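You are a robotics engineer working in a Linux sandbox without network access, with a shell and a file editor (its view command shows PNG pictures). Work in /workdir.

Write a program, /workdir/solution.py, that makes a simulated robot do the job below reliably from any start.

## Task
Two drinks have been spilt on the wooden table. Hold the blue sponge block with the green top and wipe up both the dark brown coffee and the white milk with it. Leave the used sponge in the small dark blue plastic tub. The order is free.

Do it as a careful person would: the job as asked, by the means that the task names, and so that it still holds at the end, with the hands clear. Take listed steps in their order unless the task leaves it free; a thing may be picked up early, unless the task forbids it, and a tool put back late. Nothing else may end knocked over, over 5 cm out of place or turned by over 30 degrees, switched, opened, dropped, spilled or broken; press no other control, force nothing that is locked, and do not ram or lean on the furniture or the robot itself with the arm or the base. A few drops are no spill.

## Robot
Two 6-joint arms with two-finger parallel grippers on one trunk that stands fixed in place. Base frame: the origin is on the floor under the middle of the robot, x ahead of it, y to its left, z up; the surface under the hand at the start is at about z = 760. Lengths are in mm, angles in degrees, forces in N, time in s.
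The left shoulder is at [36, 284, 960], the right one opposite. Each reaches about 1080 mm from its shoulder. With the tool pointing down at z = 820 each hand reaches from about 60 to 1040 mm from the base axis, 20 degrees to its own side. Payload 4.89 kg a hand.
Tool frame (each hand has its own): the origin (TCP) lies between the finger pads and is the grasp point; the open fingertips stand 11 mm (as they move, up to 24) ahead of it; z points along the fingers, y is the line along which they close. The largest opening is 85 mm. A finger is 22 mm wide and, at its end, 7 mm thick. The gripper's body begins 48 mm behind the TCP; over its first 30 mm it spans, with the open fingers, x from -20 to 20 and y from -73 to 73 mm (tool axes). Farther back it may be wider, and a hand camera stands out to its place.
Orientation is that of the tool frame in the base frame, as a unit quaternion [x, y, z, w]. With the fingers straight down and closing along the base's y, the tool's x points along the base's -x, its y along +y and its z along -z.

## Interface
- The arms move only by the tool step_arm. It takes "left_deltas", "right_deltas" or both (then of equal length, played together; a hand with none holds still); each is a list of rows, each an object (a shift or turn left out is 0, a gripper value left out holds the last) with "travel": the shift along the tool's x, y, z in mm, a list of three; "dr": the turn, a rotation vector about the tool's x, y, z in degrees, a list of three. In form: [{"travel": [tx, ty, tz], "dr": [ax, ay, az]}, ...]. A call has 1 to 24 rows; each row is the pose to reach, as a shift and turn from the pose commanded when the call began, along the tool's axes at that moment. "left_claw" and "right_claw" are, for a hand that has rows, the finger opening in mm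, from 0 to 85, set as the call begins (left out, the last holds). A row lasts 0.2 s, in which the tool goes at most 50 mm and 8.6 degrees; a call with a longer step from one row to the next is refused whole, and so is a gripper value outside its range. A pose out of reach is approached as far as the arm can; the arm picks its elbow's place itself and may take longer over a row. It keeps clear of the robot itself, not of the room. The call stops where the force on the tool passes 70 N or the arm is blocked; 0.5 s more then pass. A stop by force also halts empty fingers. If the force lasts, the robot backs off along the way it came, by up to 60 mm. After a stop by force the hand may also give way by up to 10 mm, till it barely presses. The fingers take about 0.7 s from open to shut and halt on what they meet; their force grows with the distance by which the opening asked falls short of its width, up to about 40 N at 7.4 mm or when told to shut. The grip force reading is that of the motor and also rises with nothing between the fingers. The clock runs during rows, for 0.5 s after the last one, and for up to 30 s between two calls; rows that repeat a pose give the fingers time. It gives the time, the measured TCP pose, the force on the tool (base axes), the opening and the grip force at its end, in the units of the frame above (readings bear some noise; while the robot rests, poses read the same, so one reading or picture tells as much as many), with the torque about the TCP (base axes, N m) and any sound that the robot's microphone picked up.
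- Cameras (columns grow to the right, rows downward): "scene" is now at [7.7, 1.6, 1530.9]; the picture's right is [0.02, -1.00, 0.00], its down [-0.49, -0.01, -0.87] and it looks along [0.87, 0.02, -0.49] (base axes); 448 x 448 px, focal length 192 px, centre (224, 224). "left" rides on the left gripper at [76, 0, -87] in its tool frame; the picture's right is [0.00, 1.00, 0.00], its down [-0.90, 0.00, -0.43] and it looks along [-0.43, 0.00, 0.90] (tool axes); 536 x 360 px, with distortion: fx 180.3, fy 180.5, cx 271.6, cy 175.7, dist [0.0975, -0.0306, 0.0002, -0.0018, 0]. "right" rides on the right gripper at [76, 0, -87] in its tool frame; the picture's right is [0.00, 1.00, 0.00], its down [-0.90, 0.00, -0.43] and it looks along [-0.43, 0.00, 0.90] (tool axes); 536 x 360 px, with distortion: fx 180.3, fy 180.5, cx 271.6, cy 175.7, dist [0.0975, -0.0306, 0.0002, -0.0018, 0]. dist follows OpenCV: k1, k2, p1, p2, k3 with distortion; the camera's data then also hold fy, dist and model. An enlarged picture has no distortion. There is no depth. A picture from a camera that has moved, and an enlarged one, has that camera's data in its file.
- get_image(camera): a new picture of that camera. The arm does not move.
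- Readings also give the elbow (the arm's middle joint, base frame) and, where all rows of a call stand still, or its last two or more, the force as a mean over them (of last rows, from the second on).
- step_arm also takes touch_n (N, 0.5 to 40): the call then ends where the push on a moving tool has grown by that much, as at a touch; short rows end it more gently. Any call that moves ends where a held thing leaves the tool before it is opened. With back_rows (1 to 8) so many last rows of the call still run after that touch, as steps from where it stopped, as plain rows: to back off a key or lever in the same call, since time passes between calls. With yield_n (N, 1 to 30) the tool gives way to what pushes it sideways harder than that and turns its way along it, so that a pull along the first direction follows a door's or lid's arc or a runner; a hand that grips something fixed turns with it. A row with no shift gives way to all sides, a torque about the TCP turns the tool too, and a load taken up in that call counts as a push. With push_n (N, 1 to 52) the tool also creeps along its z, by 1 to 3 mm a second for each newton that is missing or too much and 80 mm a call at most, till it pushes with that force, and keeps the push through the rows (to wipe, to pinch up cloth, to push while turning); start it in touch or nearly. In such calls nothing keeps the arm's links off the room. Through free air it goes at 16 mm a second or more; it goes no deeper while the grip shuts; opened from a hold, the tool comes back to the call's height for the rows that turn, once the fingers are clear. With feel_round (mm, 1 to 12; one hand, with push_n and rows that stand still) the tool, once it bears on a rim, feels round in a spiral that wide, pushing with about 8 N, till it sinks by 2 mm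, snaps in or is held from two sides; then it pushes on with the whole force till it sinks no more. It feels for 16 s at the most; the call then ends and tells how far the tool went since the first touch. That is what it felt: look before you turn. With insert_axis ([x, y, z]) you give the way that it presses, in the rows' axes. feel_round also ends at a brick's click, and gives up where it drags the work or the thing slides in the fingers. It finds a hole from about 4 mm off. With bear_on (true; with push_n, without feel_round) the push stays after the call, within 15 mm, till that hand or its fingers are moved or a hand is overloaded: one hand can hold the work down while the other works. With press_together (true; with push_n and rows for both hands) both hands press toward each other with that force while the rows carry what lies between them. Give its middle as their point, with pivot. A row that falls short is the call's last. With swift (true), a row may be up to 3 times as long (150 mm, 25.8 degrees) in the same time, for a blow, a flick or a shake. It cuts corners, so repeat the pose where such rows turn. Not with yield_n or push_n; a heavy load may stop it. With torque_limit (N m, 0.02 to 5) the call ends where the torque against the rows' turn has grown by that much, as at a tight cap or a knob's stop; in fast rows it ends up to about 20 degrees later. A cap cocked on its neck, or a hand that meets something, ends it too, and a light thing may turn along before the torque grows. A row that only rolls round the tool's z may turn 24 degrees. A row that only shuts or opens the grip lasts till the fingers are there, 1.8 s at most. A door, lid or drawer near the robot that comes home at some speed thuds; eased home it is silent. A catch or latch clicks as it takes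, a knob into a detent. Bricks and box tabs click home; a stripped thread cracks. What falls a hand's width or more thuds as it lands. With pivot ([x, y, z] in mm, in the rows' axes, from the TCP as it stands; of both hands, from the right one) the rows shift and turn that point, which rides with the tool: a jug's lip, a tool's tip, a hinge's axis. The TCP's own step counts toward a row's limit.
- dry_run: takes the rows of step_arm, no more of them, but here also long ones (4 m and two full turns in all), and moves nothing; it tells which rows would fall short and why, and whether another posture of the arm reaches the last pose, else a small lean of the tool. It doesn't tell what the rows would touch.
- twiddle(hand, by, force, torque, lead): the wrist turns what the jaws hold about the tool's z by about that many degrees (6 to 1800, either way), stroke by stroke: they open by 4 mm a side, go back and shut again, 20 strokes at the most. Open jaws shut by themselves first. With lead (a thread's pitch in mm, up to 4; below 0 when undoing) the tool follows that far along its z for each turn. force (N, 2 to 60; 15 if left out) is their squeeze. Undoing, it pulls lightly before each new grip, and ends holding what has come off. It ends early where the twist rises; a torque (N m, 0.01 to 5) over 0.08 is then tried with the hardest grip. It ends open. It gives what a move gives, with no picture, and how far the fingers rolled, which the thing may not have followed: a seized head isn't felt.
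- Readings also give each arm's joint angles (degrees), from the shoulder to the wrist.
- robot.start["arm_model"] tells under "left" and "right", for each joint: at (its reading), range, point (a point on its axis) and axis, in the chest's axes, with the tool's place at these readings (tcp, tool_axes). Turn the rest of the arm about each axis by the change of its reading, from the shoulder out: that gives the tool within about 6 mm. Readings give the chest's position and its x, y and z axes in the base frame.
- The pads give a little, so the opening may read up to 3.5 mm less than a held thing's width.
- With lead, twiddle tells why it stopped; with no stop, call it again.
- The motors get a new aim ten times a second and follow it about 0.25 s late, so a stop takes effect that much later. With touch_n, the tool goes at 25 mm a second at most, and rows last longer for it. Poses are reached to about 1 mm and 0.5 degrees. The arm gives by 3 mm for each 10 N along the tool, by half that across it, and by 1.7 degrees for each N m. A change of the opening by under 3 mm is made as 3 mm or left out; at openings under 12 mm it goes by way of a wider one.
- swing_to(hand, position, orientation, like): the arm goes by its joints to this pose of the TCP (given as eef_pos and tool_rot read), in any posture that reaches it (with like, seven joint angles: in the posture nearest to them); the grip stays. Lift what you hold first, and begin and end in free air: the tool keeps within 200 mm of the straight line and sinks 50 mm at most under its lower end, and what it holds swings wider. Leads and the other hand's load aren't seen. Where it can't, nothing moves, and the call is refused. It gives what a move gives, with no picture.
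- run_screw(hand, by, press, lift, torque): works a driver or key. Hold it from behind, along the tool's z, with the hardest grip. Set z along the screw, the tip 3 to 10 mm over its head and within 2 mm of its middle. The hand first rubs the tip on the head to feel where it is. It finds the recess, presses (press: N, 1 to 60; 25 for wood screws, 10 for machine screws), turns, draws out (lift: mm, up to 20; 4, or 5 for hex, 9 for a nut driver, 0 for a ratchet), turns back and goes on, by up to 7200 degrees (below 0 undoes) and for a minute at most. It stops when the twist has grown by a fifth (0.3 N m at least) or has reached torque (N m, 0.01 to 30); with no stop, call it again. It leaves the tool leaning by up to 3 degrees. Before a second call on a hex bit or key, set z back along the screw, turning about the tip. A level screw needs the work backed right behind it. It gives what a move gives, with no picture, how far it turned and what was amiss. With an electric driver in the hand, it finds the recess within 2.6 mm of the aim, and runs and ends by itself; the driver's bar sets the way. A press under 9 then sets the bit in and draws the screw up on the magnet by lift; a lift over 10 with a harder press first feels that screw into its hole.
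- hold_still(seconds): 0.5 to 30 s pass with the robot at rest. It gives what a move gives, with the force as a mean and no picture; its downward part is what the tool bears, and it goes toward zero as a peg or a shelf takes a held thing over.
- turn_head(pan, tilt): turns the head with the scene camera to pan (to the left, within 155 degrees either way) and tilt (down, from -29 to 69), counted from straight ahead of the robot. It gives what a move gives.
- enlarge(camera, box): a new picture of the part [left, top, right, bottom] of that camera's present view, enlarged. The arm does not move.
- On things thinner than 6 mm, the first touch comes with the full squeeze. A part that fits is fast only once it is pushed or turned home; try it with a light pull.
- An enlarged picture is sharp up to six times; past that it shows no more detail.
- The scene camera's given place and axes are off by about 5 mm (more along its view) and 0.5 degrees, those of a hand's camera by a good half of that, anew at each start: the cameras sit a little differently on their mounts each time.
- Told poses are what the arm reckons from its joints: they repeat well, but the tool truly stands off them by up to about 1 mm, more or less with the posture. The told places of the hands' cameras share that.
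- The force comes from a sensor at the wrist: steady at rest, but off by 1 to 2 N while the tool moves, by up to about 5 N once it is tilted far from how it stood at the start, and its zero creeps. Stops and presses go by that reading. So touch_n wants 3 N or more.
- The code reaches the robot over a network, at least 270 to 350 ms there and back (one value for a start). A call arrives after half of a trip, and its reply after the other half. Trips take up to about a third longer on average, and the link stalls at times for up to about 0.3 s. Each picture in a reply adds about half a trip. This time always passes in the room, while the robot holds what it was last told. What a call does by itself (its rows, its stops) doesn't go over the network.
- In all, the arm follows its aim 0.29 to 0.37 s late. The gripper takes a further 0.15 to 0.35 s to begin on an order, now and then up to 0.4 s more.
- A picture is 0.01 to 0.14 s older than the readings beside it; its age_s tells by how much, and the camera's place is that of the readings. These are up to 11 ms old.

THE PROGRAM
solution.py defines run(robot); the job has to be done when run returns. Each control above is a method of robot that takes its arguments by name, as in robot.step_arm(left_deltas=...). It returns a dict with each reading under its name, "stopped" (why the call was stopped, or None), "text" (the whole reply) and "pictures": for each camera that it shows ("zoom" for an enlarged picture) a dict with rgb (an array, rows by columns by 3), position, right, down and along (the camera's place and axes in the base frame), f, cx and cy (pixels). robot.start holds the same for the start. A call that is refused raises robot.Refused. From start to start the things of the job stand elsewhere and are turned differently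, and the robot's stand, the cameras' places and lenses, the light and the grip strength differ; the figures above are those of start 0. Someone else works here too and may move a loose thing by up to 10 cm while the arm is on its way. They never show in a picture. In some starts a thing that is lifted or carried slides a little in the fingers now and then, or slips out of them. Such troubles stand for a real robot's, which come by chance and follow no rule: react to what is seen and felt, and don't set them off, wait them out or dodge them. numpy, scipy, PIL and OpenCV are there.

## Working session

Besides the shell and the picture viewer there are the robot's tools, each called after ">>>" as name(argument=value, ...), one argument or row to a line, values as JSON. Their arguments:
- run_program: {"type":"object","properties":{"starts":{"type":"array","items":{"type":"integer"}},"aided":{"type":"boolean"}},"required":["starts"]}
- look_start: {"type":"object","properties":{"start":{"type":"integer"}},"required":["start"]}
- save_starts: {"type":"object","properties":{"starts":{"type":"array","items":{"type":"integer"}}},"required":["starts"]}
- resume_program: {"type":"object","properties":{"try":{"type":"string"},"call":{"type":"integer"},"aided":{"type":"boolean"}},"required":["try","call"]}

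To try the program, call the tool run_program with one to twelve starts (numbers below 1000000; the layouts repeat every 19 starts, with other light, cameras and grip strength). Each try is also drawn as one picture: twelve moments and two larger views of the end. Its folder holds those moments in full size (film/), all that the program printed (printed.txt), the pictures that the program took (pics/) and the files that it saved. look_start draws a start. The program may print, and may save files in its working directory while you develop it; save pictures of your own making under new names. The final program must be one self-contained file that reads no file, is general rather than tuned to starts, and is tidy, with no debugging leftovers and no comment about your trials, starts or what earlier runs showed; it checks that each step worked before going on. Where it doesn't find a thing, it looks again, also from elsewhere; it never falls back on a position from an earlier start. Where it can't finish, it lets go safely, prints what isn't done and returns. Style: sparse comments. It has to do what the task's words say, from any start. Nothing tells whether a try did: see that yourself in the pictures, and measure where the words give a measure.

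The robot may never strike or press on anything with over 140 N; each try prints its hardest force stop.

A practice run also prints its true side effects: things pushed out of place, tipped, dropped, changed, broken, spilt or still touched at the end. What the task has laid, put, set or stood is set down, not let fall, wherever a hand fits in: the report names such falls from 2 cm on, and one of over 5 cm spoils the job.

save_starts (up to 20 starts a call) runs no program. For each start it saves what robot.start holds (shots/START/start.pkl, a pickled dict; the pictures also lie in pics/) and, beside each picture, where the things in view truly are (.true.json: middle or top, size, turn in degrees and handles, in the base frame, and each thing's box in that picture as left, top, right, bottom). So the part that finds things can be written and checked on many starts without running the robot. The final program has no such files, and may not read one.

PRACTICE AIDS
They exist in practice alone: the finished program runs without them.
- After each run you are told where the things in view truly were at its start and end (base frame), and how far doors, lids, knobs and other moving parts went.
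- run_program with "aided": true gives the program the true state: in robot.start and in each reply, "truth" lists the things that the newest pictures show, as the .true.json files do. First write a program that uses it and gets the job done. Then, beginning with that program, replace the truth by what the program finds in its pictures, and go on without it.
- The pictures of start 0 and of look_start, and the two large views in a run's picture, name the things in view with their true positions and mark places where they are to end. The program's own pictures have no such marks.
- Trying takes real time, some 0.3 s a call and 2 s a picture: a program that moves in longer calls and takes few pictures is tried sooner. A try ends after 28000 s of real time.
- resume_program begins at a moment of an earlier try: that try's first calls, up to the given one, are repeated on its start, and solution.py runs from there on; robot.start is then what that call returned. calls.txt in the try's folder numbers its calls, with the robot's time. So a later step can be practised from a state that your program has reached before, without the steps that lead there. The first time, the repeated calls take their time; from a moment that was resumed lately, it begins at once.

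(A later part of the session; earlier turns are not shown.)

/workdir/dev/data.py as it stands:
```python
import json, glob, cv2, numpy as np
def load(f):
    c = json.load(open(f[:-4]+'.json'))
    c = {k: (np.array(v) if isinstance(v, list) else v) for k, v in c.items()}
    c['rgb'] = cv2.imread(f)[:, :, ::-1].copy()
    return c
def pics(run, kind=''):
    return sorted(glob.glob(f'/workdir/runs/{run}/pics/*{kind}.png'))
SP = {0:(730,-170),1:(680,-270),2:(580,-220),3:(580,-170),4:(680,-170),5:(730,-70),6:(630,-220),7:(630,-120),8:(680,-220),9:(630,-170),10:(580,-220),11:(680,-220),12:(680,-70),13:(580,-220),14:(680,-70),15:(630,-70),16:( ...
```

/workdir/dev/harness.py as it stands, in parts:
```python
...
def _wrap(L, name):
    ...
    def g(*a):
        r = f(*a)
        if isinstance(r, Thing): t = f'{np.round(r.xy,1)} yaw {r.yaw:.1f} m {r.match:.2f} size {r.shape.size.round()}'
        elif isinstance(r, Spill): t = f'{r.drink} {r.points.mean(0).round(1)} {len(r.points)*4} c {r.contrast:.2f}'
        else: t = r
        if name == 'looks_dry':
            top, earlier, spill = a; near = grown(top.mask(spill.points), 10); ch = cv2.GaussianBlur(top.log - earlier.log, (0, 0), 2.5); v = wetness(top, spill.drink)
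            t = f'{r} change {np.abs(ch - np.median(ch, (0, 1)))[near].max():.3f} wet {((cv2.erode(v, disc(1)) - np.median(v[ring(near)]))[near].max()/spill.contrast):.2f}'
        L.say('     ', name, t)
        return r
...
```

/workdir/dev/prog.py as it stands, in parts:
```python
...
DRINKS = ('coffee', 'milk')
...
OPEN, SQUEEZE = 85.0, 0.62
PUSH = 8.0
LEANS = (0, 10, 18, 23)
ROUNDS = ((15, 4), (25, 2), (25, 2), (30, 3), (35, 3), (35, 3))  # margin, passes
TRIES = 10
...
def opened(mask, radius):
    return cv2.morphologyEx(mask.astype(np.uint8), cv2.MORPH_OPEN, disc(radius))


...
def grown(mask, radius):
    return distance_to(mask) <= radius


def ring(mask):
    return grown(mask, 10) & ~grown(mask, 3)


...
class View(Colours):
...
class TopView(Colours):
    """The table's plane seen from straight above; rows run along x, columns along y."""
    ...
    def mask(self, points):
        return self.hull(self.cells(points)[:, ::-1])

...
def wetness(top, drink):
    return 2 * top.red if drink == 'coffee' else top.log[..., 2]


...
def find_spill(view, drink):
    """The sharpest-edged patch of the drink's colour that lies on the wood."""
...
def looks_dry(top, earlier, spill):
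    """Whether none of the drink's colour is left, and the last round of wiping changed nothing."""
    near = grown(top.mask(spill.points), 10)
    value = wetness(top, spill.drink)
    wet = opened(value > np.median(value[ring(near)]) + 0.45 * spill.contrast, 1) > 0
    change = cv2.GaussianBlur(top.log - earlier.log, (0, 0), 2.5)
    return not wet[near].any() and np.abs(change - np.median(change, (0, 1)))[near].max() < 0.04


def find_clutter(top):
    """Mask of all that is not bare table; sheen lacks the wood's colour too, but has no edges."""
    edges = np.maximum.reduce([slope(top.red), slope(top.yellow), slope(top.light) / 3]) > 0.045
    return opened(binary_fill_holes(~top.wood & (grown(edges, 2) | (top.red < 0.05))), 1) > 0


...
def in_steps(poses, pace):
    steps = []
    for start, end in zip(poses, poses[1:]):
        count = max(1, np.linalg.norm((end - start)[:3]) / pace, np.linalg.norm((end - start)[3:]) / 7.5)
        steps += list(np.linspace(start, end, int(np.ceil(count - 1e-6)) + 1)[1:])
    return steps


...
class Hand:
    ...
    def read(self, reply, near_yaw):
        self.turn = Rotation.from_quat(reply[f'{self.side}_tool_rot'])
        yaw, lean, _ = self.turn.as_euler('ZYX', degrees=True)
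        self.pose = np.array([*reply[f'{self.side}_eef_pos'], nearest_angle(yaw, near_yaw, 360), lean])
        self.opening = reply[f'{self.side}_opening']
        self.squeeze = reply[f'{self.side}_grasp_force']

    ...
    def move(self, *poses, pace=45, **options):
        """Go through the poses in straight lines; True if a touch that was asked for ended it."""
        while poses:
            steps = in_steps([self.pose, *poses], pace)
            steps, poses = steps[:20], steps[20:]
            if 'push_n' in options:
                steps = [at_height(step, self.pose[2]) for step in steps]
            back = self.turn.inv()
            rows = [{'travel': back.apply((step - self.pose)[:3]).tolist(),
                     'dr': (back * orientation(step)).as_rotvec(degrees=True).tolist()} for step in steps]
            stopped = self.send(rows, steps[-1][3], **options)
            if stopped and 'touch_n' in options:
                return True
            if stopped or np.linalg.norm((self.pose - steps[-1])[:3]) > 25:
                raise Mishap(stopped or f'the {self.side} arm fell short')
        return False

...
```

```bash
cd /workdir && cut -c1-230 runs/008_start100/log.txt; grep -h "looks_dry\|find_tub" runs/008_start10[12]/log.txt
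```

```text
1 2.1 park<park<let_go l 6 {} [429.3, 520.0, 1059.3] [-180.   -0.] F [-0.6, -0.4, 0.2] op 85.1 0.0 el 116.9  
2 5.3 park<park<let_go r 11 {} [429.7, -519.5, 1060.4] [180.   0.] F [0.0, 0.3, 0.5] op 85.1 0.2 el 116.8  
3 survey<<module><_run_code turn_head
4 survey<<module><_run_code get_image
5 scene<survey<<module> enlarge
      find_spill coffee [750.9 104.4] 4340 c 0.82
      find_spill milk [750.6 309.3] 5680 c 1.77
      find_tub [1007.2  261.4] yaw 92.0 m 1.00 size [215. 127.  91.]
      find_sponge [730.2 -67.5] yaw 90.0 m 0.96 size [90. 60. 32.]
6 12.0 look_down_on<measure_spills<pick_up l 10 {} [715.6, 307.7, 999.7] [180. -10.] F [-1.1, -0.2, -0.2] op 85.1 0.0 el 71.3  
7 look<look_down_on<measure_spills get_image
      find_spill milk [747.8 300.4] 5232 c 1.24
8 15.0 look_down_on<measure_spills<pick_up l 6 {} [715.7, 104.4, 1000.3] [-180.  -10.] F [-0.4, 0.4, -1.0] op 85.1 0.0 el 56.9  
9 look<look_down_on<measure_spills get_image
      find_spill coffee [747.8 100.5] 4496 c 0.71
10 19.4 aim_grip<pick_up l 14 {} [726.8, -68.7, 892.1] [90. 18.] F [-0.6, 0.3, -1.3] op 85.1 0.1 el 64.5  
11 look<aim_grip<pick_up get_image
      find_sponge [728.1 -64.9] yaw 90.5 m 0.99 size [90. 60. 32.]
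12 21.6 aim_grip<pick_up l 3 {} [727.3, -59.9, 832.3] [91. 18.] F [-0.7, 0.0, -1.4] op 85.1 0.1 el 68.5  
13 look<aim_grip<pick_up get_image
      find_sponge [725.9 -65.3] yaw 91.0 m 0.98 size [90. 60. 32.]
14 25.1 aim_grip<pick_up l 2 {'touch_n': 5} [725.9, -60.2, 791.5] [91. 18.] F [-0.8, 0.0, -1.2] op 85.1 0.1 el 69.9  
15 look<aim_grip<pick_up get_image
      find_sponge [726.7 -65.2] yaw 90.0 m 1.02 size [90. 60. 32.]
16 28.9 set_claw<pick_up l 3 {'left_claw': np.float64(37.2)} [726.9, -59.7, 794.6] [91. 18.] F [-0.9, 0.4, 3.6] op 39.5 7.7 el 69.5  
17 30.3 pick_up l 2 {} [725.1, -60.8, 819.7] [91. 18.] F [-1.0, 0.0, -2.4] op 38.8 6.2 el 69.6  
18 33.0 carry<touch_down<wipe l 8 {} [800.8, 115.5, 810.3] [120.  18.] F [-0.1, -0.4, -1.0] op 38.8 6.5 el 77.9  
19 34.8 touch_down<wipe l 1 {'touch_n': 4} [800.4, 115.5, 798.5] [120.  18.] F [-0.6, -0.2, 0.7] op 39.1 7.2 el 78.1 stopped in row 1 (left hand): the force on the tool changed by as much as was asked; the commanded pose now lies 
20 39.8 wipe l 20 {'push_n': 8.0} [742.0, 78.0, 790.6] [120.  18.] F [3.8, 2.1, 5.4] op 39.1 8.9 el 87.5  
21 44.8 wipe l 20 {'push_n': 8.0} [702.9, 70.7, 787.3] [120.  18.] F [4.3, -3.6, 7.1] op 39.5 9.3 el 93.9  
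22 49.8 wipe l 20 {'push_n': 8.0} [722.3, 101.0, 784.6] [120.  18.] F [-8.0, -6.9, 14.3] op 40.7 10.8 el 92.1  
23 51.9 wipe l 5 {'push_n': 8.0} [785.7, 140.8, 785.6] [120.  18.] F [-5.6, -3.8, 8.8] op 39.9 10.3 el 83.1  
24 55.2 carry<wipe l 11 {} [638.9, 355.2, 820.4] [120.  18.] F [0.3, -1.0, -1.3] op 39.1 6.7 el 116.3  
25 scene<wipe<<module> enlarge
26 58.9 carry<touch_down<wipe l 11 {} [756.3, 160.8, 810.7] [180.  18.] F [0.7, -1.0, 0.4] op 39.1 6.9 el 92.1  
27 61.0 touch_down<wipe l 1 {'touch_n': 4} [757.0, 160.7, 795.0] [-180.   18.] F [0.9, -1.0, 2.7] op 39.5 7.4 el 92.4 stopped in row 1 (left hand): the force on the tool changed by as much as was asked; the commanded pose now lies
28 66.0 wipe l 20 {'push_n': 8.0} [756.7, 160.3, 788.9] [180.  18.] F [-2.9, -1.3, 6.0] op 39.5 8.9 el 92.3  
29 70.7 wipe l 18 {'push_n': 8.0} [729.6, 158.7, 786.4] [180.  18.] F [0.8, -6.8, 9.7] op 39.9 9.7 el 97.4  
30 73.9 carry<wipe l 11 {} [635.7, 355.7, 821.3] [120.  18.] F [0.0, -0.9, -1.5] op 39.1 6.7 el 116.6  
31 scene<wipe<<module> enlarge
      looks_dry False change 0.053 wet 0.05
32 77.2 carry<touch_down<wipe l 9 {} [756.2, 160.3, 806.3] [180.  18.] F [1.0, -0.8, 0.7] op 39.1 7.2 el 92.3  
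33 79.1 touch_down<wipe l 1 {'touch_n': 4} [756.7, 160.4, 794.8] [180.  18.] F [0.8, -1.4, 2.4] op 39.5 7.7 el 92.3 stopped in row 1 (left hand): the force on the tool changed by as much as was asked; the commanded pose now lies o
34 84.1 wipe l 20 {'push_n': 8.0} [757.3, 160.7, 788.7] [-180.   18.] F [-2.8, -2.1, 6.5] op 39.9 8.6 el 92.4  
35 89.4 wipe l 18 {'push_n': 8.0} [729.4, 158.5, 786.1] [180.  18.] F [1.5, -7.0, 9.9] op 39.9 9.4 el 97.5  
36 92.5 carry<wipe l 11 {} [636.1, 356.1, 821.6] [121.  17.] F [0.1, -1.0, -1.3] op 38.8 6.9 el 116.4  
37 scene<wipe<<module> enlarge
      looks_dry True change 0.029 wet 0.05
38 95.9 carry<touch_down<wipe l 9 {} [754.5, 365.3, 807.0] [180.  18.] F [1.2, -0.8, 1.0] op 38.8 7.0 el 102.2  
39 97.8 touch_down<wipe l 1 {'touch_n': 4} [754.5, 366.7, 795.0] [180.  18.] F [1.4, -1.3, 2.3] op 39.1 7.5 el 102.3 stopped in row 1 (left hand): the force on the tool changed by as much as was asked; the commanded pose now lies 
40 103.0 wipe l 20 {'push_n': 8.0} [756.3, 332.1, 789.8] [-180.   18.] F [0.5, 1.9, 5.0] op 39.5 8.6 el 101.4  
41 108.0 wipe l 20 {'push_n': 8.0} [754.5, 314.6, 788.5] [180.  18.] F [1.1, 2.9, 6.2] op 39.5 9.1 el 101.0  
42 113.0 wipe l 20 {'push_n': 8.0} [755.1, 296.9, 787.6] [180.  18.] F [0.7, 3.1, 6.4] op 39.5 8.4 el 100.3  
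43 116.6 wipe l 13 {'push_n': 8.0} [731.7, 362.2, 785.8] [180.  18.] F [0.6, -7.7, 10.8] op 40.3 10.1 el 106.5  
44 118.8 carry<wipe l 6 {} [713.4, 493.8, 816.1] [180.  18.] F [1.1, -1.5, 0.3] op 38.8 7.2 el 109.0  
45 scene<wipe<<module> enlarge
46 121.6 carry<touch_down<wipe l 6 {} [765.4, 376.1, 807.2] [-180.   18.] F [0.9, -1.4, 0.8] op 38.8 6.6 el 100.1  
47 123.5 touch_down<wipe l 1 {'touch_n': 4} [764.7, 376.2, 794.4] [180.  18.] F [1.0, -1.4, 2.5] op 39.1 8.0 el 100.4 stopped in row 1 (left hand): the force on the tool changed by as much as was asked; the commanded pose now lies
48 128.6 wipe l 20 {'push_n': 8.0} [737.4, 375.1, 786.5] [180.  18.] F [-4.3, -3.7, 9.5] op 39.9 9.1 el 105.5  
49 133.6 wipe l 20 {'push_n': 8.0} [722.0, 357.3, 785.7] [-180.   18.] F [1.0, -7.6, 10.0] op 40.3 9.8 el 108.3  
50 135.0 wipe l 2 {'push_n': 8.0} [720.3, 377.3, 785.9] [180.  18.] F [1.9, -7.1, 9.8] op 40.3 9.7 el 108.8  
51 137.3 carry<wipe l 6 {} [714.7, 492.8, 816.8] [-180.   18.] F [1.4, -1.6, 1.2] op 39.1 7.3 el 108.5  
52 scene<wipe<<module> enlarge
      looks_dry False change 0.319 wet 0.15
53 139.9 carry<touch_down<wipe l 5 {} [763.3, 375.9, 807.2] [-180.   18.] F [0.9, -0.9, 0.4] op 39.1 6.6 el 100.6  
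54 141.7 touch_down<wipe l 1 {'touch_n': 4} [764.2, 376.2, 794.9] [180.  18.] F [1.1, -1.4, 1.9] op 39.1 7.4 el 100.5 stopped in row 1 (left hand): the force on the tool changed by as much as was asked; the commanded pose now lies
55 146.7 wipe l 20 {'push_n': 8.0} [737.3, 375.1, 786.9] [180.  18.] F [-3.7, -3.3, 8.6] op 39.9 9.5 el 105.6  
56 152.3 wipe l 20 {'push_n': 8.0} [722.0, 358.1, 785.9] [-180.   18.] F [1.6, -7.4, 9.9] op 39.9 9.8 el 108.3  
57 153.8 wipe l 2 {'push_n': 8.0} [720.4, 376.0, 785.9] [180.  18.] F [1.2, -7.5, 9.9] op 39.9 9.8 el 108.7  
58 156.0 carry<wipe l 6 {} [714.4, 492.7, 817.7] [180.  18.] F [1.2, -1.0, 0.4] op 38.8 7.2 el 108.7  
59 scene<wipe<<module> enlarge
      looks_dry True change 0.014 wet 0.15
60 scene<aim_at_tub<put_away enlarge
      find_tub [1000.9  254.6] yaw 90.0 m 1.00 size [215. 127.  91.]
61 161.3 carry<aim_at_tub<put_away l 15 {} [996.4, 254.8, 906.4] [-180.   18.] F [0.8, -1.1, 0.4] op 38.8 7.0 el 31.5  
62 look<aim_at_tub<put_away get_image
      find_tub [996.7 249.8] yaw 90.0 m 0.97 size [215. 127.  91.]
63 163.2 put_away l 1 {} [992.3, 250.0, 906.4] [-180.   18.] F [1.4, -0.7, 0.6] op 38.8 7.1 el 33.1  
64 168.9 put_away l 3 {'touch_n': 3} [992.0, 250.1, 798.6] [-180.   18.] F [1.3, -1.1, 2.0] op 39.1 7.7 el 39.8 stopped in row 3 (left hand): the force on the tool changed by as much as was asked; the commanded pose now lies on th
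65 171.1 set_claw<put_away l 3 {'left_claw': 75.0} [991.8, 249.9, 799.2] [-180.   18.] F [0.9, -1.5, 0.8] op 75.2 0.0 el 39.8  
66 173.1 put_away l 5 {} [992.1, 249.8, 906.1] [-180.   18.] F [1.4, -1.6, 0.5] op 75.2 0.1 el 33.4  
67 look<put_away<<module> get_image
      shows_sponge_in_tub True
68 178.8 park<park l 16 {} [432.0, 522.9, 1061.0] [180.   0.] F [0.4, -0.8, 0.2] op 75.2 0.1 el 116.5  
>>> Both drinks are wiped up and the sponge is in the tub.
END 178.8
      find_tub [904.9  98.6] yaw 89.5 m 0.89 size [215. 127.  91.]
      looks_dry False change 0.046 wet 0.12
      looks_dry True change 0.020 wet 0.13
      looks_dry False change 0.228 wet 0.13
      looks_dry True change 0.019 wet 0.13
      find_tub [895.4  96. ] yaw 89.5 m 0.92 size [215. 127.  91.]
      find_tub [897.4  99. ] yaw 90.0 m 0.90 size [215. 127.  91.]
      find_tub [902.8 199.4] yaw 91.0 m 0.91 size [215. 127.  91.]
      looks_dry False change 0.044 wet 0.10
      looks_dry True change 0.016 wet 0.10
      looks_dry False change 0.274 wet 0.10
      looks_dry True change 0.011 wet 0.10
      find_tub [902.1 200.2] yaw 90.0 m 0.96 size [215. 127.  91.]
      find_tub [902.7 199.2] yaw 90.0 m 0.87 size [215. 127.  91.]
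```

View /workdir/runs/008_start100/film.png

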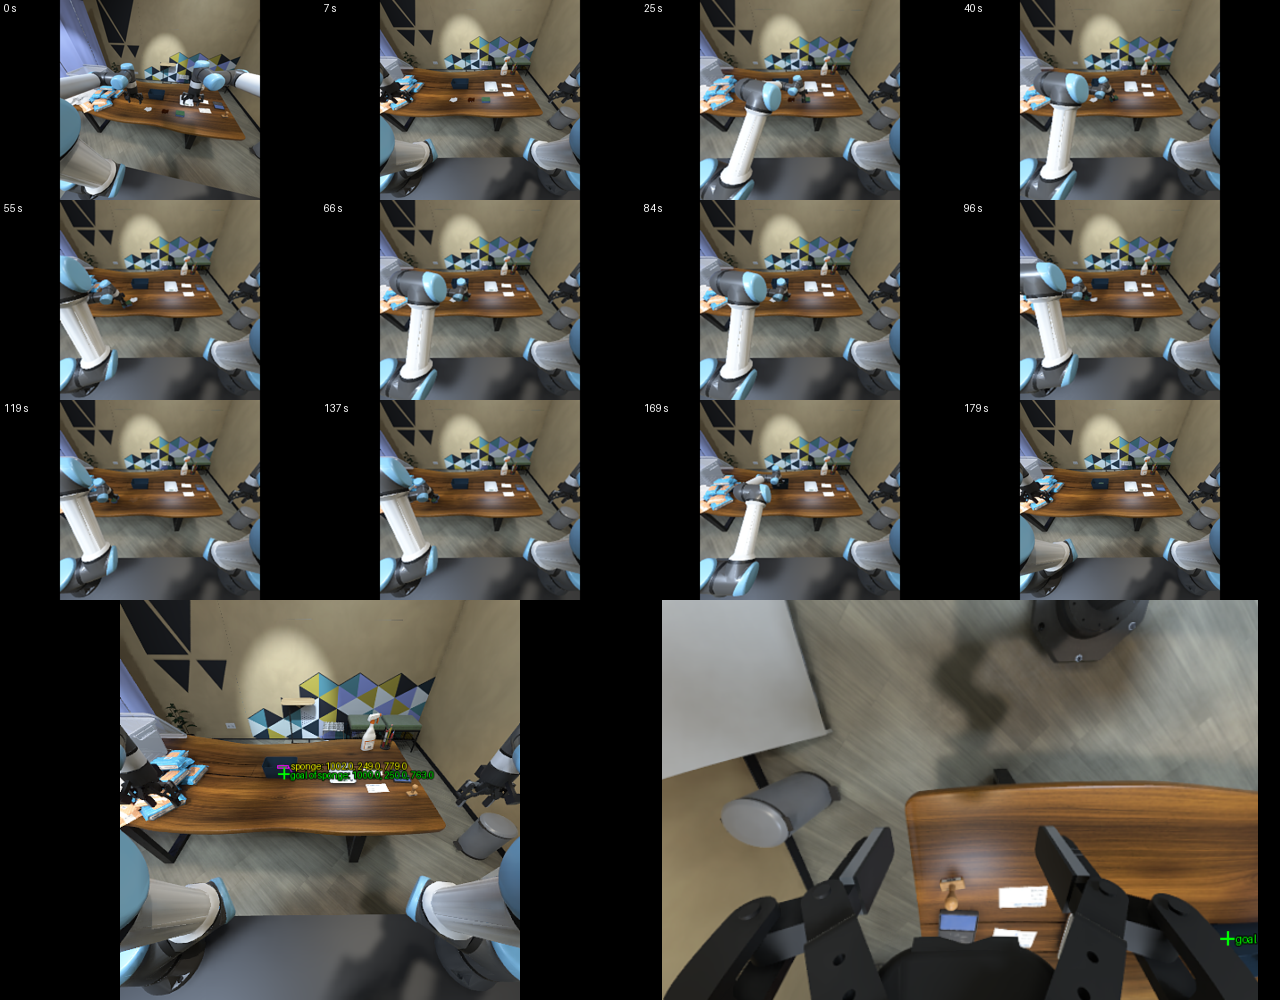

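```bash
cd /workdir && cat > dev/t5.py <<'EOF'
from data import *
from prog import *
import sys
rows=[]
for run in sys.argv[1:]:
    f=pics(run,'zoom')[1:-1]
    ims=[cv2.resize(cv2.imread(x)[74:374,74:374],(300,300)) for x in f]
    d=[np.clip(128+8*(cv2.GaussianBlur(b.astype(np.float32)-a,(0,0),1)),0,255).astype(np.uint8) for a,b in zip(ims,ims[1:]+ims[-1:])]
    rows+= [np.hstack(ims),np.hstack(d)]
w=max(r.shape[1] for r in rows)
cv2.imwrite('/workdir/m.png',np.vstack([np.pad(r,((0,0),(0,w-r.shape[1]),(0,0))) for r in rows]))
EOF
cd dev && python3 t5.py 008_start100 008_start101
```

```text
(no output)
```

View /workdir/m.png

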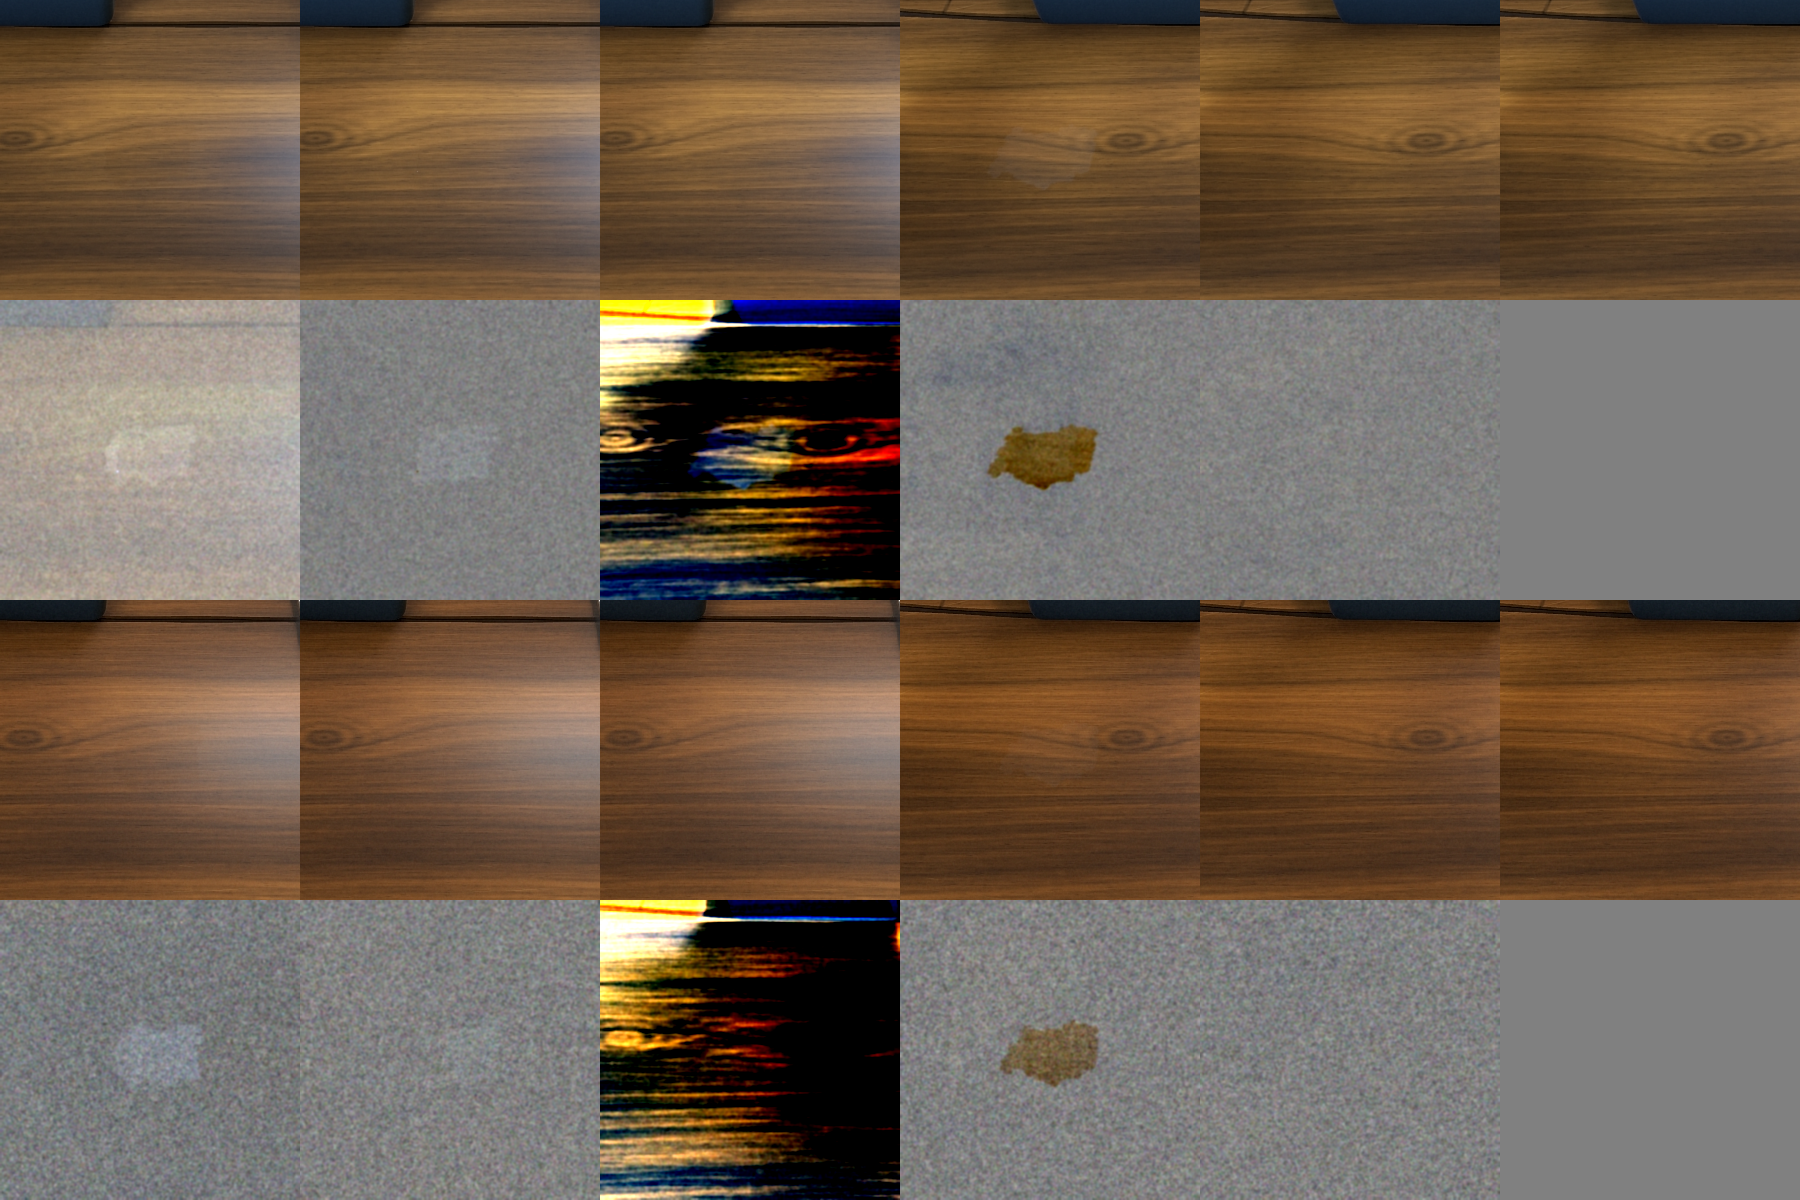

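```bash
cd /workdir/dev && python3 - <<'EOF'
s=open('prog.py').read()
s=s.replace("ROUNDS = ((15, 4), (25, 2), (25, 2), (30, 3), (35, 3), (35, 3))","ROUNDS = ((18, 7), (25, 2), (25, 3), (30, 3), (35, 3), (35, 3))")
s=s.replace("PUSH = 8.0","PUSH = 7.0")
s=s.replace("[3:]) / 7.5)","[3:]) / 7)").replace("steps[:20], steps[20:]","steps[:24], steps[24:]")
a=s.index("    near = grown(top.mask(spill.points), 10)"); b=s.index("def find_clutter")
s=s[:a]+'''    inside = top.mask(spill.points)
    near = grown(inside, 10)
    value = wetness(top, spill.drink)
    wet = opened(value > np.median(value[ring(near)]) + 0.45 * spill.contrast, 1) > 0
    change = cv2.GaussianBlur(top.log - earlier.log, (0, 0), 2.5)
    change -= np.median(change[ring(inside)], 0)
    return not wet[near].any() and np.abs(change[near]).max() < 0.05 and np.abs(change[inside].mean(0)).max() < 0.005


'''+s[b:]
open('prog.py','w').write(s)
h=open('harness.py').read()
h=h.replace("change {np.abs(ch - np.median(ch, (0, 1)))[near].max():.3f}","change {np.abs(ch)[near].max():.3f} mean {ch[ins].mean(0).round(4)}").replace("v = wetness(top, spill.drink)\n","v = wetness(top, spill.drink); ins = top.mask(spill.points); ch -= np.median(ch[ring(ins)], 0)\n")
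open('harness.py','w').write(h)
EOF
cat > t6.py <<'EOF'
from data import *
from prog import *
for run in ('008_start100','008_start101','008_start102'):
    f=pics(run,'zoom'); v=View(load(f[0]))
    for d,ff in zip(DRINKS,(f[1:4],f[4:7])):
        sp=find_spill(v,d); mid=sp.points.mean(0); tops=[TopView(View(load(x)),(mid[:,None]+[-160,160]).ravel()) for x in ff]
        for a,b in zip(tops,tops[1:]):
            ins=b.mask(sp.points); ch=cv2.GaussianBlur(b.log-a.log,(0,0),2.5); ch-=np.median(ch[ring(ins)],0)
            print(run,d,looks_dry(b,a,sp),np.abs(ch[grown(ins,10)]).max().round(3),ch[ins].mean(0).round(4))
EOF
python3 t6.py; cat prog.py harness.py > ../solution.py
```

```text
008_start100 coffee False 0.05 [0.011  0.0157 0.0242]
008_start100 coffee False 0.028 [0.0066 0.0105 0.0186]
008_start100 milk False 0.31 [-0.0183 -0.0586 -0.2142]
008_start100 milk True 0.014 [0.0011 0.0007 0.0016]
008_start101 coffee False 0.043 [0.0124 0.0188 0.0336]
008_start101 coffee False 0.019 [0.0031 0.0069 0.0077]
008_start101 milk False 0.225 [-0.013  -0.047  -0.1574]
008_start101 milk True 0.022 [-0.0012 -0.0014 -0.0043]
008_start102 coffee False 0.041 [0.0129 0.0179 0.0331]
008_start102 coffee False 0.015 [0.0035 0.0058 0.0086]
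008_start102 milk False 0.271 [-0.0165 -0.0567 -0.2097]
008_start102 milk True 0.011 [ 0.0002 -0.0004  0.0005]
```

>>> run_program(
  starts=[103,104,105,106,107,108,109,110,111,112,113,114],
)

```text
start 103: the program ran to its end; ended at 211 s after 72 calls; force stops 0; side effects: none; picture: runs/009_start103/film.png
truly, at the start (base frame, mm): sponge middle [680.0, -220.0, 776.0]; kitchen scale tare button middle [854.0, -355.0, 779.0], slid to -0.0 (shut 0.0, open 2.0); packing card middle [800.0, -510.0, 760.0], turned -86.0 degrees; kitchen scale middle [940.0, -300.0, 769.0], turned -90.0 degrees; rubber stamp middle [740.0, -700.0, 799.0], turned -80.0 degrees; filled-in packing slip middle [975.0, -520.0, 762.0], its own corners [[945.0, -453.0, 760.0], [929.0, -579.0, 760.0], [1005.0, -588.0, 760.0], [1020.0, -462.0, 760.0]], 100% lying open
truly, at the end (base frame, mm): sponge middle [953.0, 103.0, 779.0]; small plastic tub top [950.0, 100.0, 763.0], turned -90.0 degrees; wet wipe pack middle [634.0, 688.0, 785.0], turned -40.0 degrees; travel wipe sachet middle [653.0, 738.0, 815.0], turned -78.0 degrees
truly, parts that move: kitchen scale tare button slides from 0 (shut) to 2 (open) mm: -0 at the start, -0 to -0 on the way, -0 at the end
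Both drinks are wiped up and the sponge is in the tub.

start 104: the program ran to its end; ended at 208 s after 72 calls; force stops 0; side effects: none; picture: runs/009_start104/film.png
truly, at the start (base frame, mm): sponge middle [630.0, -170.0, 776.0]; kitchen scale tare button middle [804.0, -305.0, 779.0], slid to -0.0 (shut 0.0, open 2.0); packing card middle [750.0, -460.0, 760.0], turned -86.0 degrees; kitchen scale middle [890.0, -250.0, 769.0], turned -90.0 degrees; filled-in packing slip middle [925.0, -470.0, 762.0], its own corners [[895.0, -403.0, 760.0], [879.0, -529.0, 760.0], [955.0, -538.0, 760.0], [970.0, -412.0, 760.0]], 100% lying open
truly, at the end (base frame, mm): sponge middle [901.0, 146.0, 779.0]; small plastic tub top [900.0, 150.0, 763.0], turned -90.0 degrees; wet wipe pack middle [584.0, 738.0, 785.0], turned -40.0 degrees; rubber stamp middle [690.0, -650.0, 799.0], turned -80.0 degrees; travel wipe sachet middle [603.0, 788.0, 815.0], turned -78.0 degrees; packing card middle [750.0, -460.0, 760.0], turned -86.0 degrees
truly, parts that move: kitchen scale tare button slides from 0 (shut) to 2 (open) mm: -0 at the start, -0 to -0 on the way, -0 at the end
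Both drinks are wiped up and the sponge is in the tub.

start 105: the program ran to its end; ended at 215 s after 73 calls; force stops 0; side effects: none; picture: runs/009_start105/film.png
truly, at the start (base frame, mm): sponge middle [580.0, -220.0, 776.0]; kitchen scale tare button middle [754.0, -355.0, 779.0], slid to -0.0 (shut 0.0, open 2.0); kitchen scale middle [840.0, -300.0, 769.0], turned -90.0 degrees; packing card middle [700.0, -510.0, 760.0], turned -86.0 degrees
truly, at the end (base frame, mm): sponge middle [852.0, 96.0, 779.0]; small plastic tub top [850.0, 100.0, 763.0], turned -90.0 degrees; wet wipe pack middle [534.0, 688.0, 785.0], turned -40.0 degrees; travel wipe sachet middle [553.0, 738.0, 815.0], turned -78.0 degrees; rubber stamp middle [640.0, -700.0, 799.0], turned -80.0 degrees; wet wipe pack middle [702.0, 709.0, 836.0], turned -7.0 degrees; packing card middle [700.0, -510.0, 760.0], turned -86.0 degrees; wet wipe pack middle [614.0, 759.0, 785.0], turned -37.0 degrees
truly, parts that move: kitchen scale tare button slides from 0 (shut) to 2 (open) mm: -0 at the start, -0 to -0 on the way, -0 at the end
Both drinks are wiped up and the sponge is in the tub.

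start 106: the program ran to its end; ended at 212 s after 72 calls; force stops 0; side effects: none; picture: runs/009_start106/film.png
truly, at the start (base frame, mm): sponge middle [680.0, -220.0, 776.0]; small plastic tub middle [950.0, 100.0, 805.0], turned -90.0 degrees
truly, at the end (base frame, mm): sponge middle [952.0, 99.0, 779.0]; small plastic tub top [950.0, 100.0, 763.0], turned -90.0 degrees; wet wipe pack middle [634.0, 688.0, 785.0], turned -40.0 degrees; travel wipe sachet middle [653.0, 738.0, 815.0], turned -78.0 degrees
truly, parts that move: kitchen scale tare button slides from 0 (shut) to 2 (open) mm: -0 at the start, -0 to -0 on the way, -0 at the end
Both drinks are wiped up and the sponge is in the tub.

start 107: the program ran to its end; ended at 211 s after 74 calls; force stops 0; side effects: none; picture: runs/009_start107/film.png
truly, at the start (base frame, mm): sponge middle [680.0, -70.0, 776.0]; small plastic tub middle [950.0, 250.0, 805.0], turned -90.0 degrees
truly, at the end (base frame, mm): sponge middle [956.0, 250.0, 779.0]; small plastic tub top [951.0, 250.0, 763.0], turned -90.0 degrees; rubber stamp middle [740.0, -550.0, 799.0], turned -80.0 degrees
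truly, parts that move: kitchen scale tare button slides from 0 (shut) to 2 (open) mm: -0 at the start, -0 to -0 on the way, -0 at the end
Both drinks are wiped up and the sponge is in the tub.

start 108: the program ran to its end; ended at 210 s after 72 calls; force stops 0; side effects: none; picture: runs/009_start108/film.png
truly, at the start (base frame, mm): sponge middle [580.0, -220.0, 776.0]; kitchen scale tare button middle [754.0, -355.0, 779.0], slid to -0.0 (shut 0.0, open 2.0); kitchen scale middle [840.0, -300.0, 769.0], turned -90.0 degrees; packing card middle [700.0, -510.0, 760.0], turned -86.0 degrees; small plastic tub middle [850.0, 100.0, 805.0], turned -90.0 degrees
truly, at the end (base frame, mm): sponge middle [852.0, 103.0, 779.0]; small plastic tub top [850.0, 100.0, 763.0], turned -90.0 degrees; wet wipe pack middle [534.0, 688.0, 785.0], turned -40.0 degrees; travel wipe sachet middle [553.0, 738.0, 815.0], turned -78.0 degrees; rubber stamp middle [640.0, -700.0, 799.0], turned -80.0 degrees; wet wipe pack middle [702.0, 709.0, 836.0], turned -7.0 degrees; packing card middle [700.0, -510.0, 760.0], turned -86.0 degrees; wet wipe pack middle [614.0, 759.0, 785.0], turned -37.0 degrees
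truly, parts that move: kitchen scale tare button slides from 0 (shut) to 2 (open) mm: -0 at the start, -0 to -0 on the way, -0 at the end
Both drinks are wiped up and the sponge is in the tub.

start 109: the program ran to its end; ended at 214 s after 72 calls; force stops 0; side effects: none; picture: runs/009_start109/film.png
truly, at the start (base frame, mm): sponge middle [680.0, -70.0, 776.0]; kitchen scale tare button middle [854.0, -205.0, 779.0], slid to -0.0 (shut 0.0, open 2.0)
truly, at the end (base frame, mm): sponge middle [953.0, 249.0, 779.0]; small plastic tub top [950.0, 250.0, 763.0], turned -90.0 degrees; rubber stamp middle [740.0, -550.0, 799.0], turned -80.0 degrees
truly, parts that move: kitchen scale tare button slides from 0 (shut) to 2 (open) mm: -0 at the start, -0 to -0 on the way, -0 at the end
Both drinks are wiped up and the sponge is in the tub.

start 110: the program ran to its end; ended at 206 s after 72 calls; force stops 0; side effects: none; picture: runs/009_start110/film.png
truly, at the start (base frame, mm): sponge middle [630.0, -70.0, 776.0]; kitchen scale tare button middle [804.0, -205.0, 779.0], slid to -0.0 (shut 0.0, open 2.0); packing card middle [750.0, -360.0, 760.0], turned -86.0 degrees; kitchen scale middle [890.0, -150.0, 769.0], turned -90.0 degrees
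truly, at the end (base frame, mm): sponge middle [904.0, 252.0, 779.0]; small plastic tub top [900.0, 250.0, 763.0], turned -90.0 degrees; rubber stamp middle [690.0, -550.0, 799.0], turned -80.0 degrees; wet wipe pack middle [584.0, 838.0, 785.0], turned -40.0 degrees
truly, parts that move: kitchen scale tare button slides from 0 (shut) to 2 (open) mm: -0 at the start, -0 to -0 on the way, -0 at the end
Both drinks are wiped up and the sponge is in the tub.

start 111: the program ran to its end; ended at 209 s after 72 calls; force stops 0; side effects: none; picture: runs/009_start111/film.png
truly, at the start (base frame, mm): sponge middle [630.0, -220.0, 776.0]; kitchen scale tare button middle [804.0, -355.0, 779.0], slid to -0.0 (shut 0.0, open 2.0); kitchen scale middle [890.0, -300.0, 769.0], turned -90.0 degrees; packing card middle [750.0, -510.0, 760.0], turned -86.0 degrees
truly, at the end (base frame, mm): sponge middle [905.0, 100.0, 779.0]; small plastic tub top [900.0, 100.0, 763.0], turned -90.0 degrees; wet wipe pack middle [584.0, 688.0, 785.0], turned -40.0 degrees; travel wipe sachet middle [603.0, 738.0, 815.0], turned -78.0 degrees; rubber stamp middle [690.0, -700.0, 799.0], turned -80.0 degrees; wet wipe pack middle [664.0, 759.0, 785.0], turned -37.0 degrees; wet wipe pack middle [752.0, 709.0, 836.0], turned -7.0 degrees; packing card middle [750.0, -510.0, 760.0], turned -86.0 degrees
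truly, parts that move: kitchen scale tare button slides from 0 (shut) to 2 (open) mm: -0 at the start, -0 to -0 on the way, -0 at the end
Both drinks are wiped up and the sponge is in the tub.

start 112: the program ran to its end; ended at 186 s after 65 calls; force stops 0; side effects: none; picture: runs/009_start112/film.png
truly, at the start (base frame, mm): sponge middle [530.0, -170.0, 776.0]; kitchen scale tare button middle [704.0, -305.0, 779.0], slid to -0.0 (shut 0.0, open 2.0); kitchen scale middle [790.0, -250.0, 769.0], turned -90.0 degrees; packing card middle [650.0, -460.0, 760.0], turned -86.0 degrees; small plastic tub middle [800.0, 150.0, 805.0], turned -90.0 degrees
truly, at the end (base frame, mm): sponge middle [803.0, 149.0, 779.0]; small plastic tub top [800.0, 150.0, 763.0], turned -90.0 degrees; rubber stamp middle [590.0, -650.0, 799.0], turned -80.0 degrees; wet wipe pack middle [484.0, 738.0, 785.0], turned -40.0 degrees; travel wipe sachet middle [503.0, 788.0, 815.0], turned -78.0 degrees; packing card middle [650.0, -460.0, 760.0], turned -86.0 degrees; wet wipe pack middle [652.0, 759.0, 836.0], turned -7.0 degrees; wet wipe pack middle [564.0, 809.0, 785.0], turned -37.0 degrees
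truly, parts that move: kitchen scale tare button slides from 0 (shut) to 2 (open) mm: -0 at the start, -0 to -0 on the way, -0 at the end
Both drinks are wiped up and the sponge is in the tub.

start 113: the program ran to its end; ended at 256 s after 86 calls; force stops 0; side effects: none; picture: runs/009_start113/film.png
truly, at the start (base frame, mm): sponge middle [730.0, -220.0, 776.0]
truly, at the end (base frame, mm): sponge middle [1004.0, 103.0, 779.0]; small plastic tub top [1000.0, 100.0, 763.0], turned -90.0 degrees; wet wipe pack middle [684.0, 688.0, 785.0], turned -40.0 degrees; travel wipe sachet middle [703.0, 738.0, 815.0], turned -78.0 degrees
truly, parts that move: kitchen scale tare button slides from 0 (shut) to 2 (open) mm: -0 at the start, -0 to -0 on the way, -0 at the end
Starting afresh: the right arm fell short.
Both drinks are wiped up and the sponge is in the tub.

start 114: the program ran to its end; ended at 215 s after 72 calls; force stops 0; side effects: none; picture: runs/009_start114/film.png
truly, at the start (base frame, mm): sponge middle [730.0, -170.0, 776.0]
truly, at the end (base frame, mm): sponge middle [1009.0, 151.0, 779.0]; small plastic tub top [1006.0, 150.0, 763.0], turned -90.0 degrees; wet wipe pack middle [684.0, 738.0, 785.0], turned -40.0 degrees
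truly, parts that move: kitchen scale tare button slides from 0 (shut) to 2 (open) mm: -0 at the start, -0 to -0 on the way, -0 at the end
Both drinks are wiped up and the sponge is in the tub.
```

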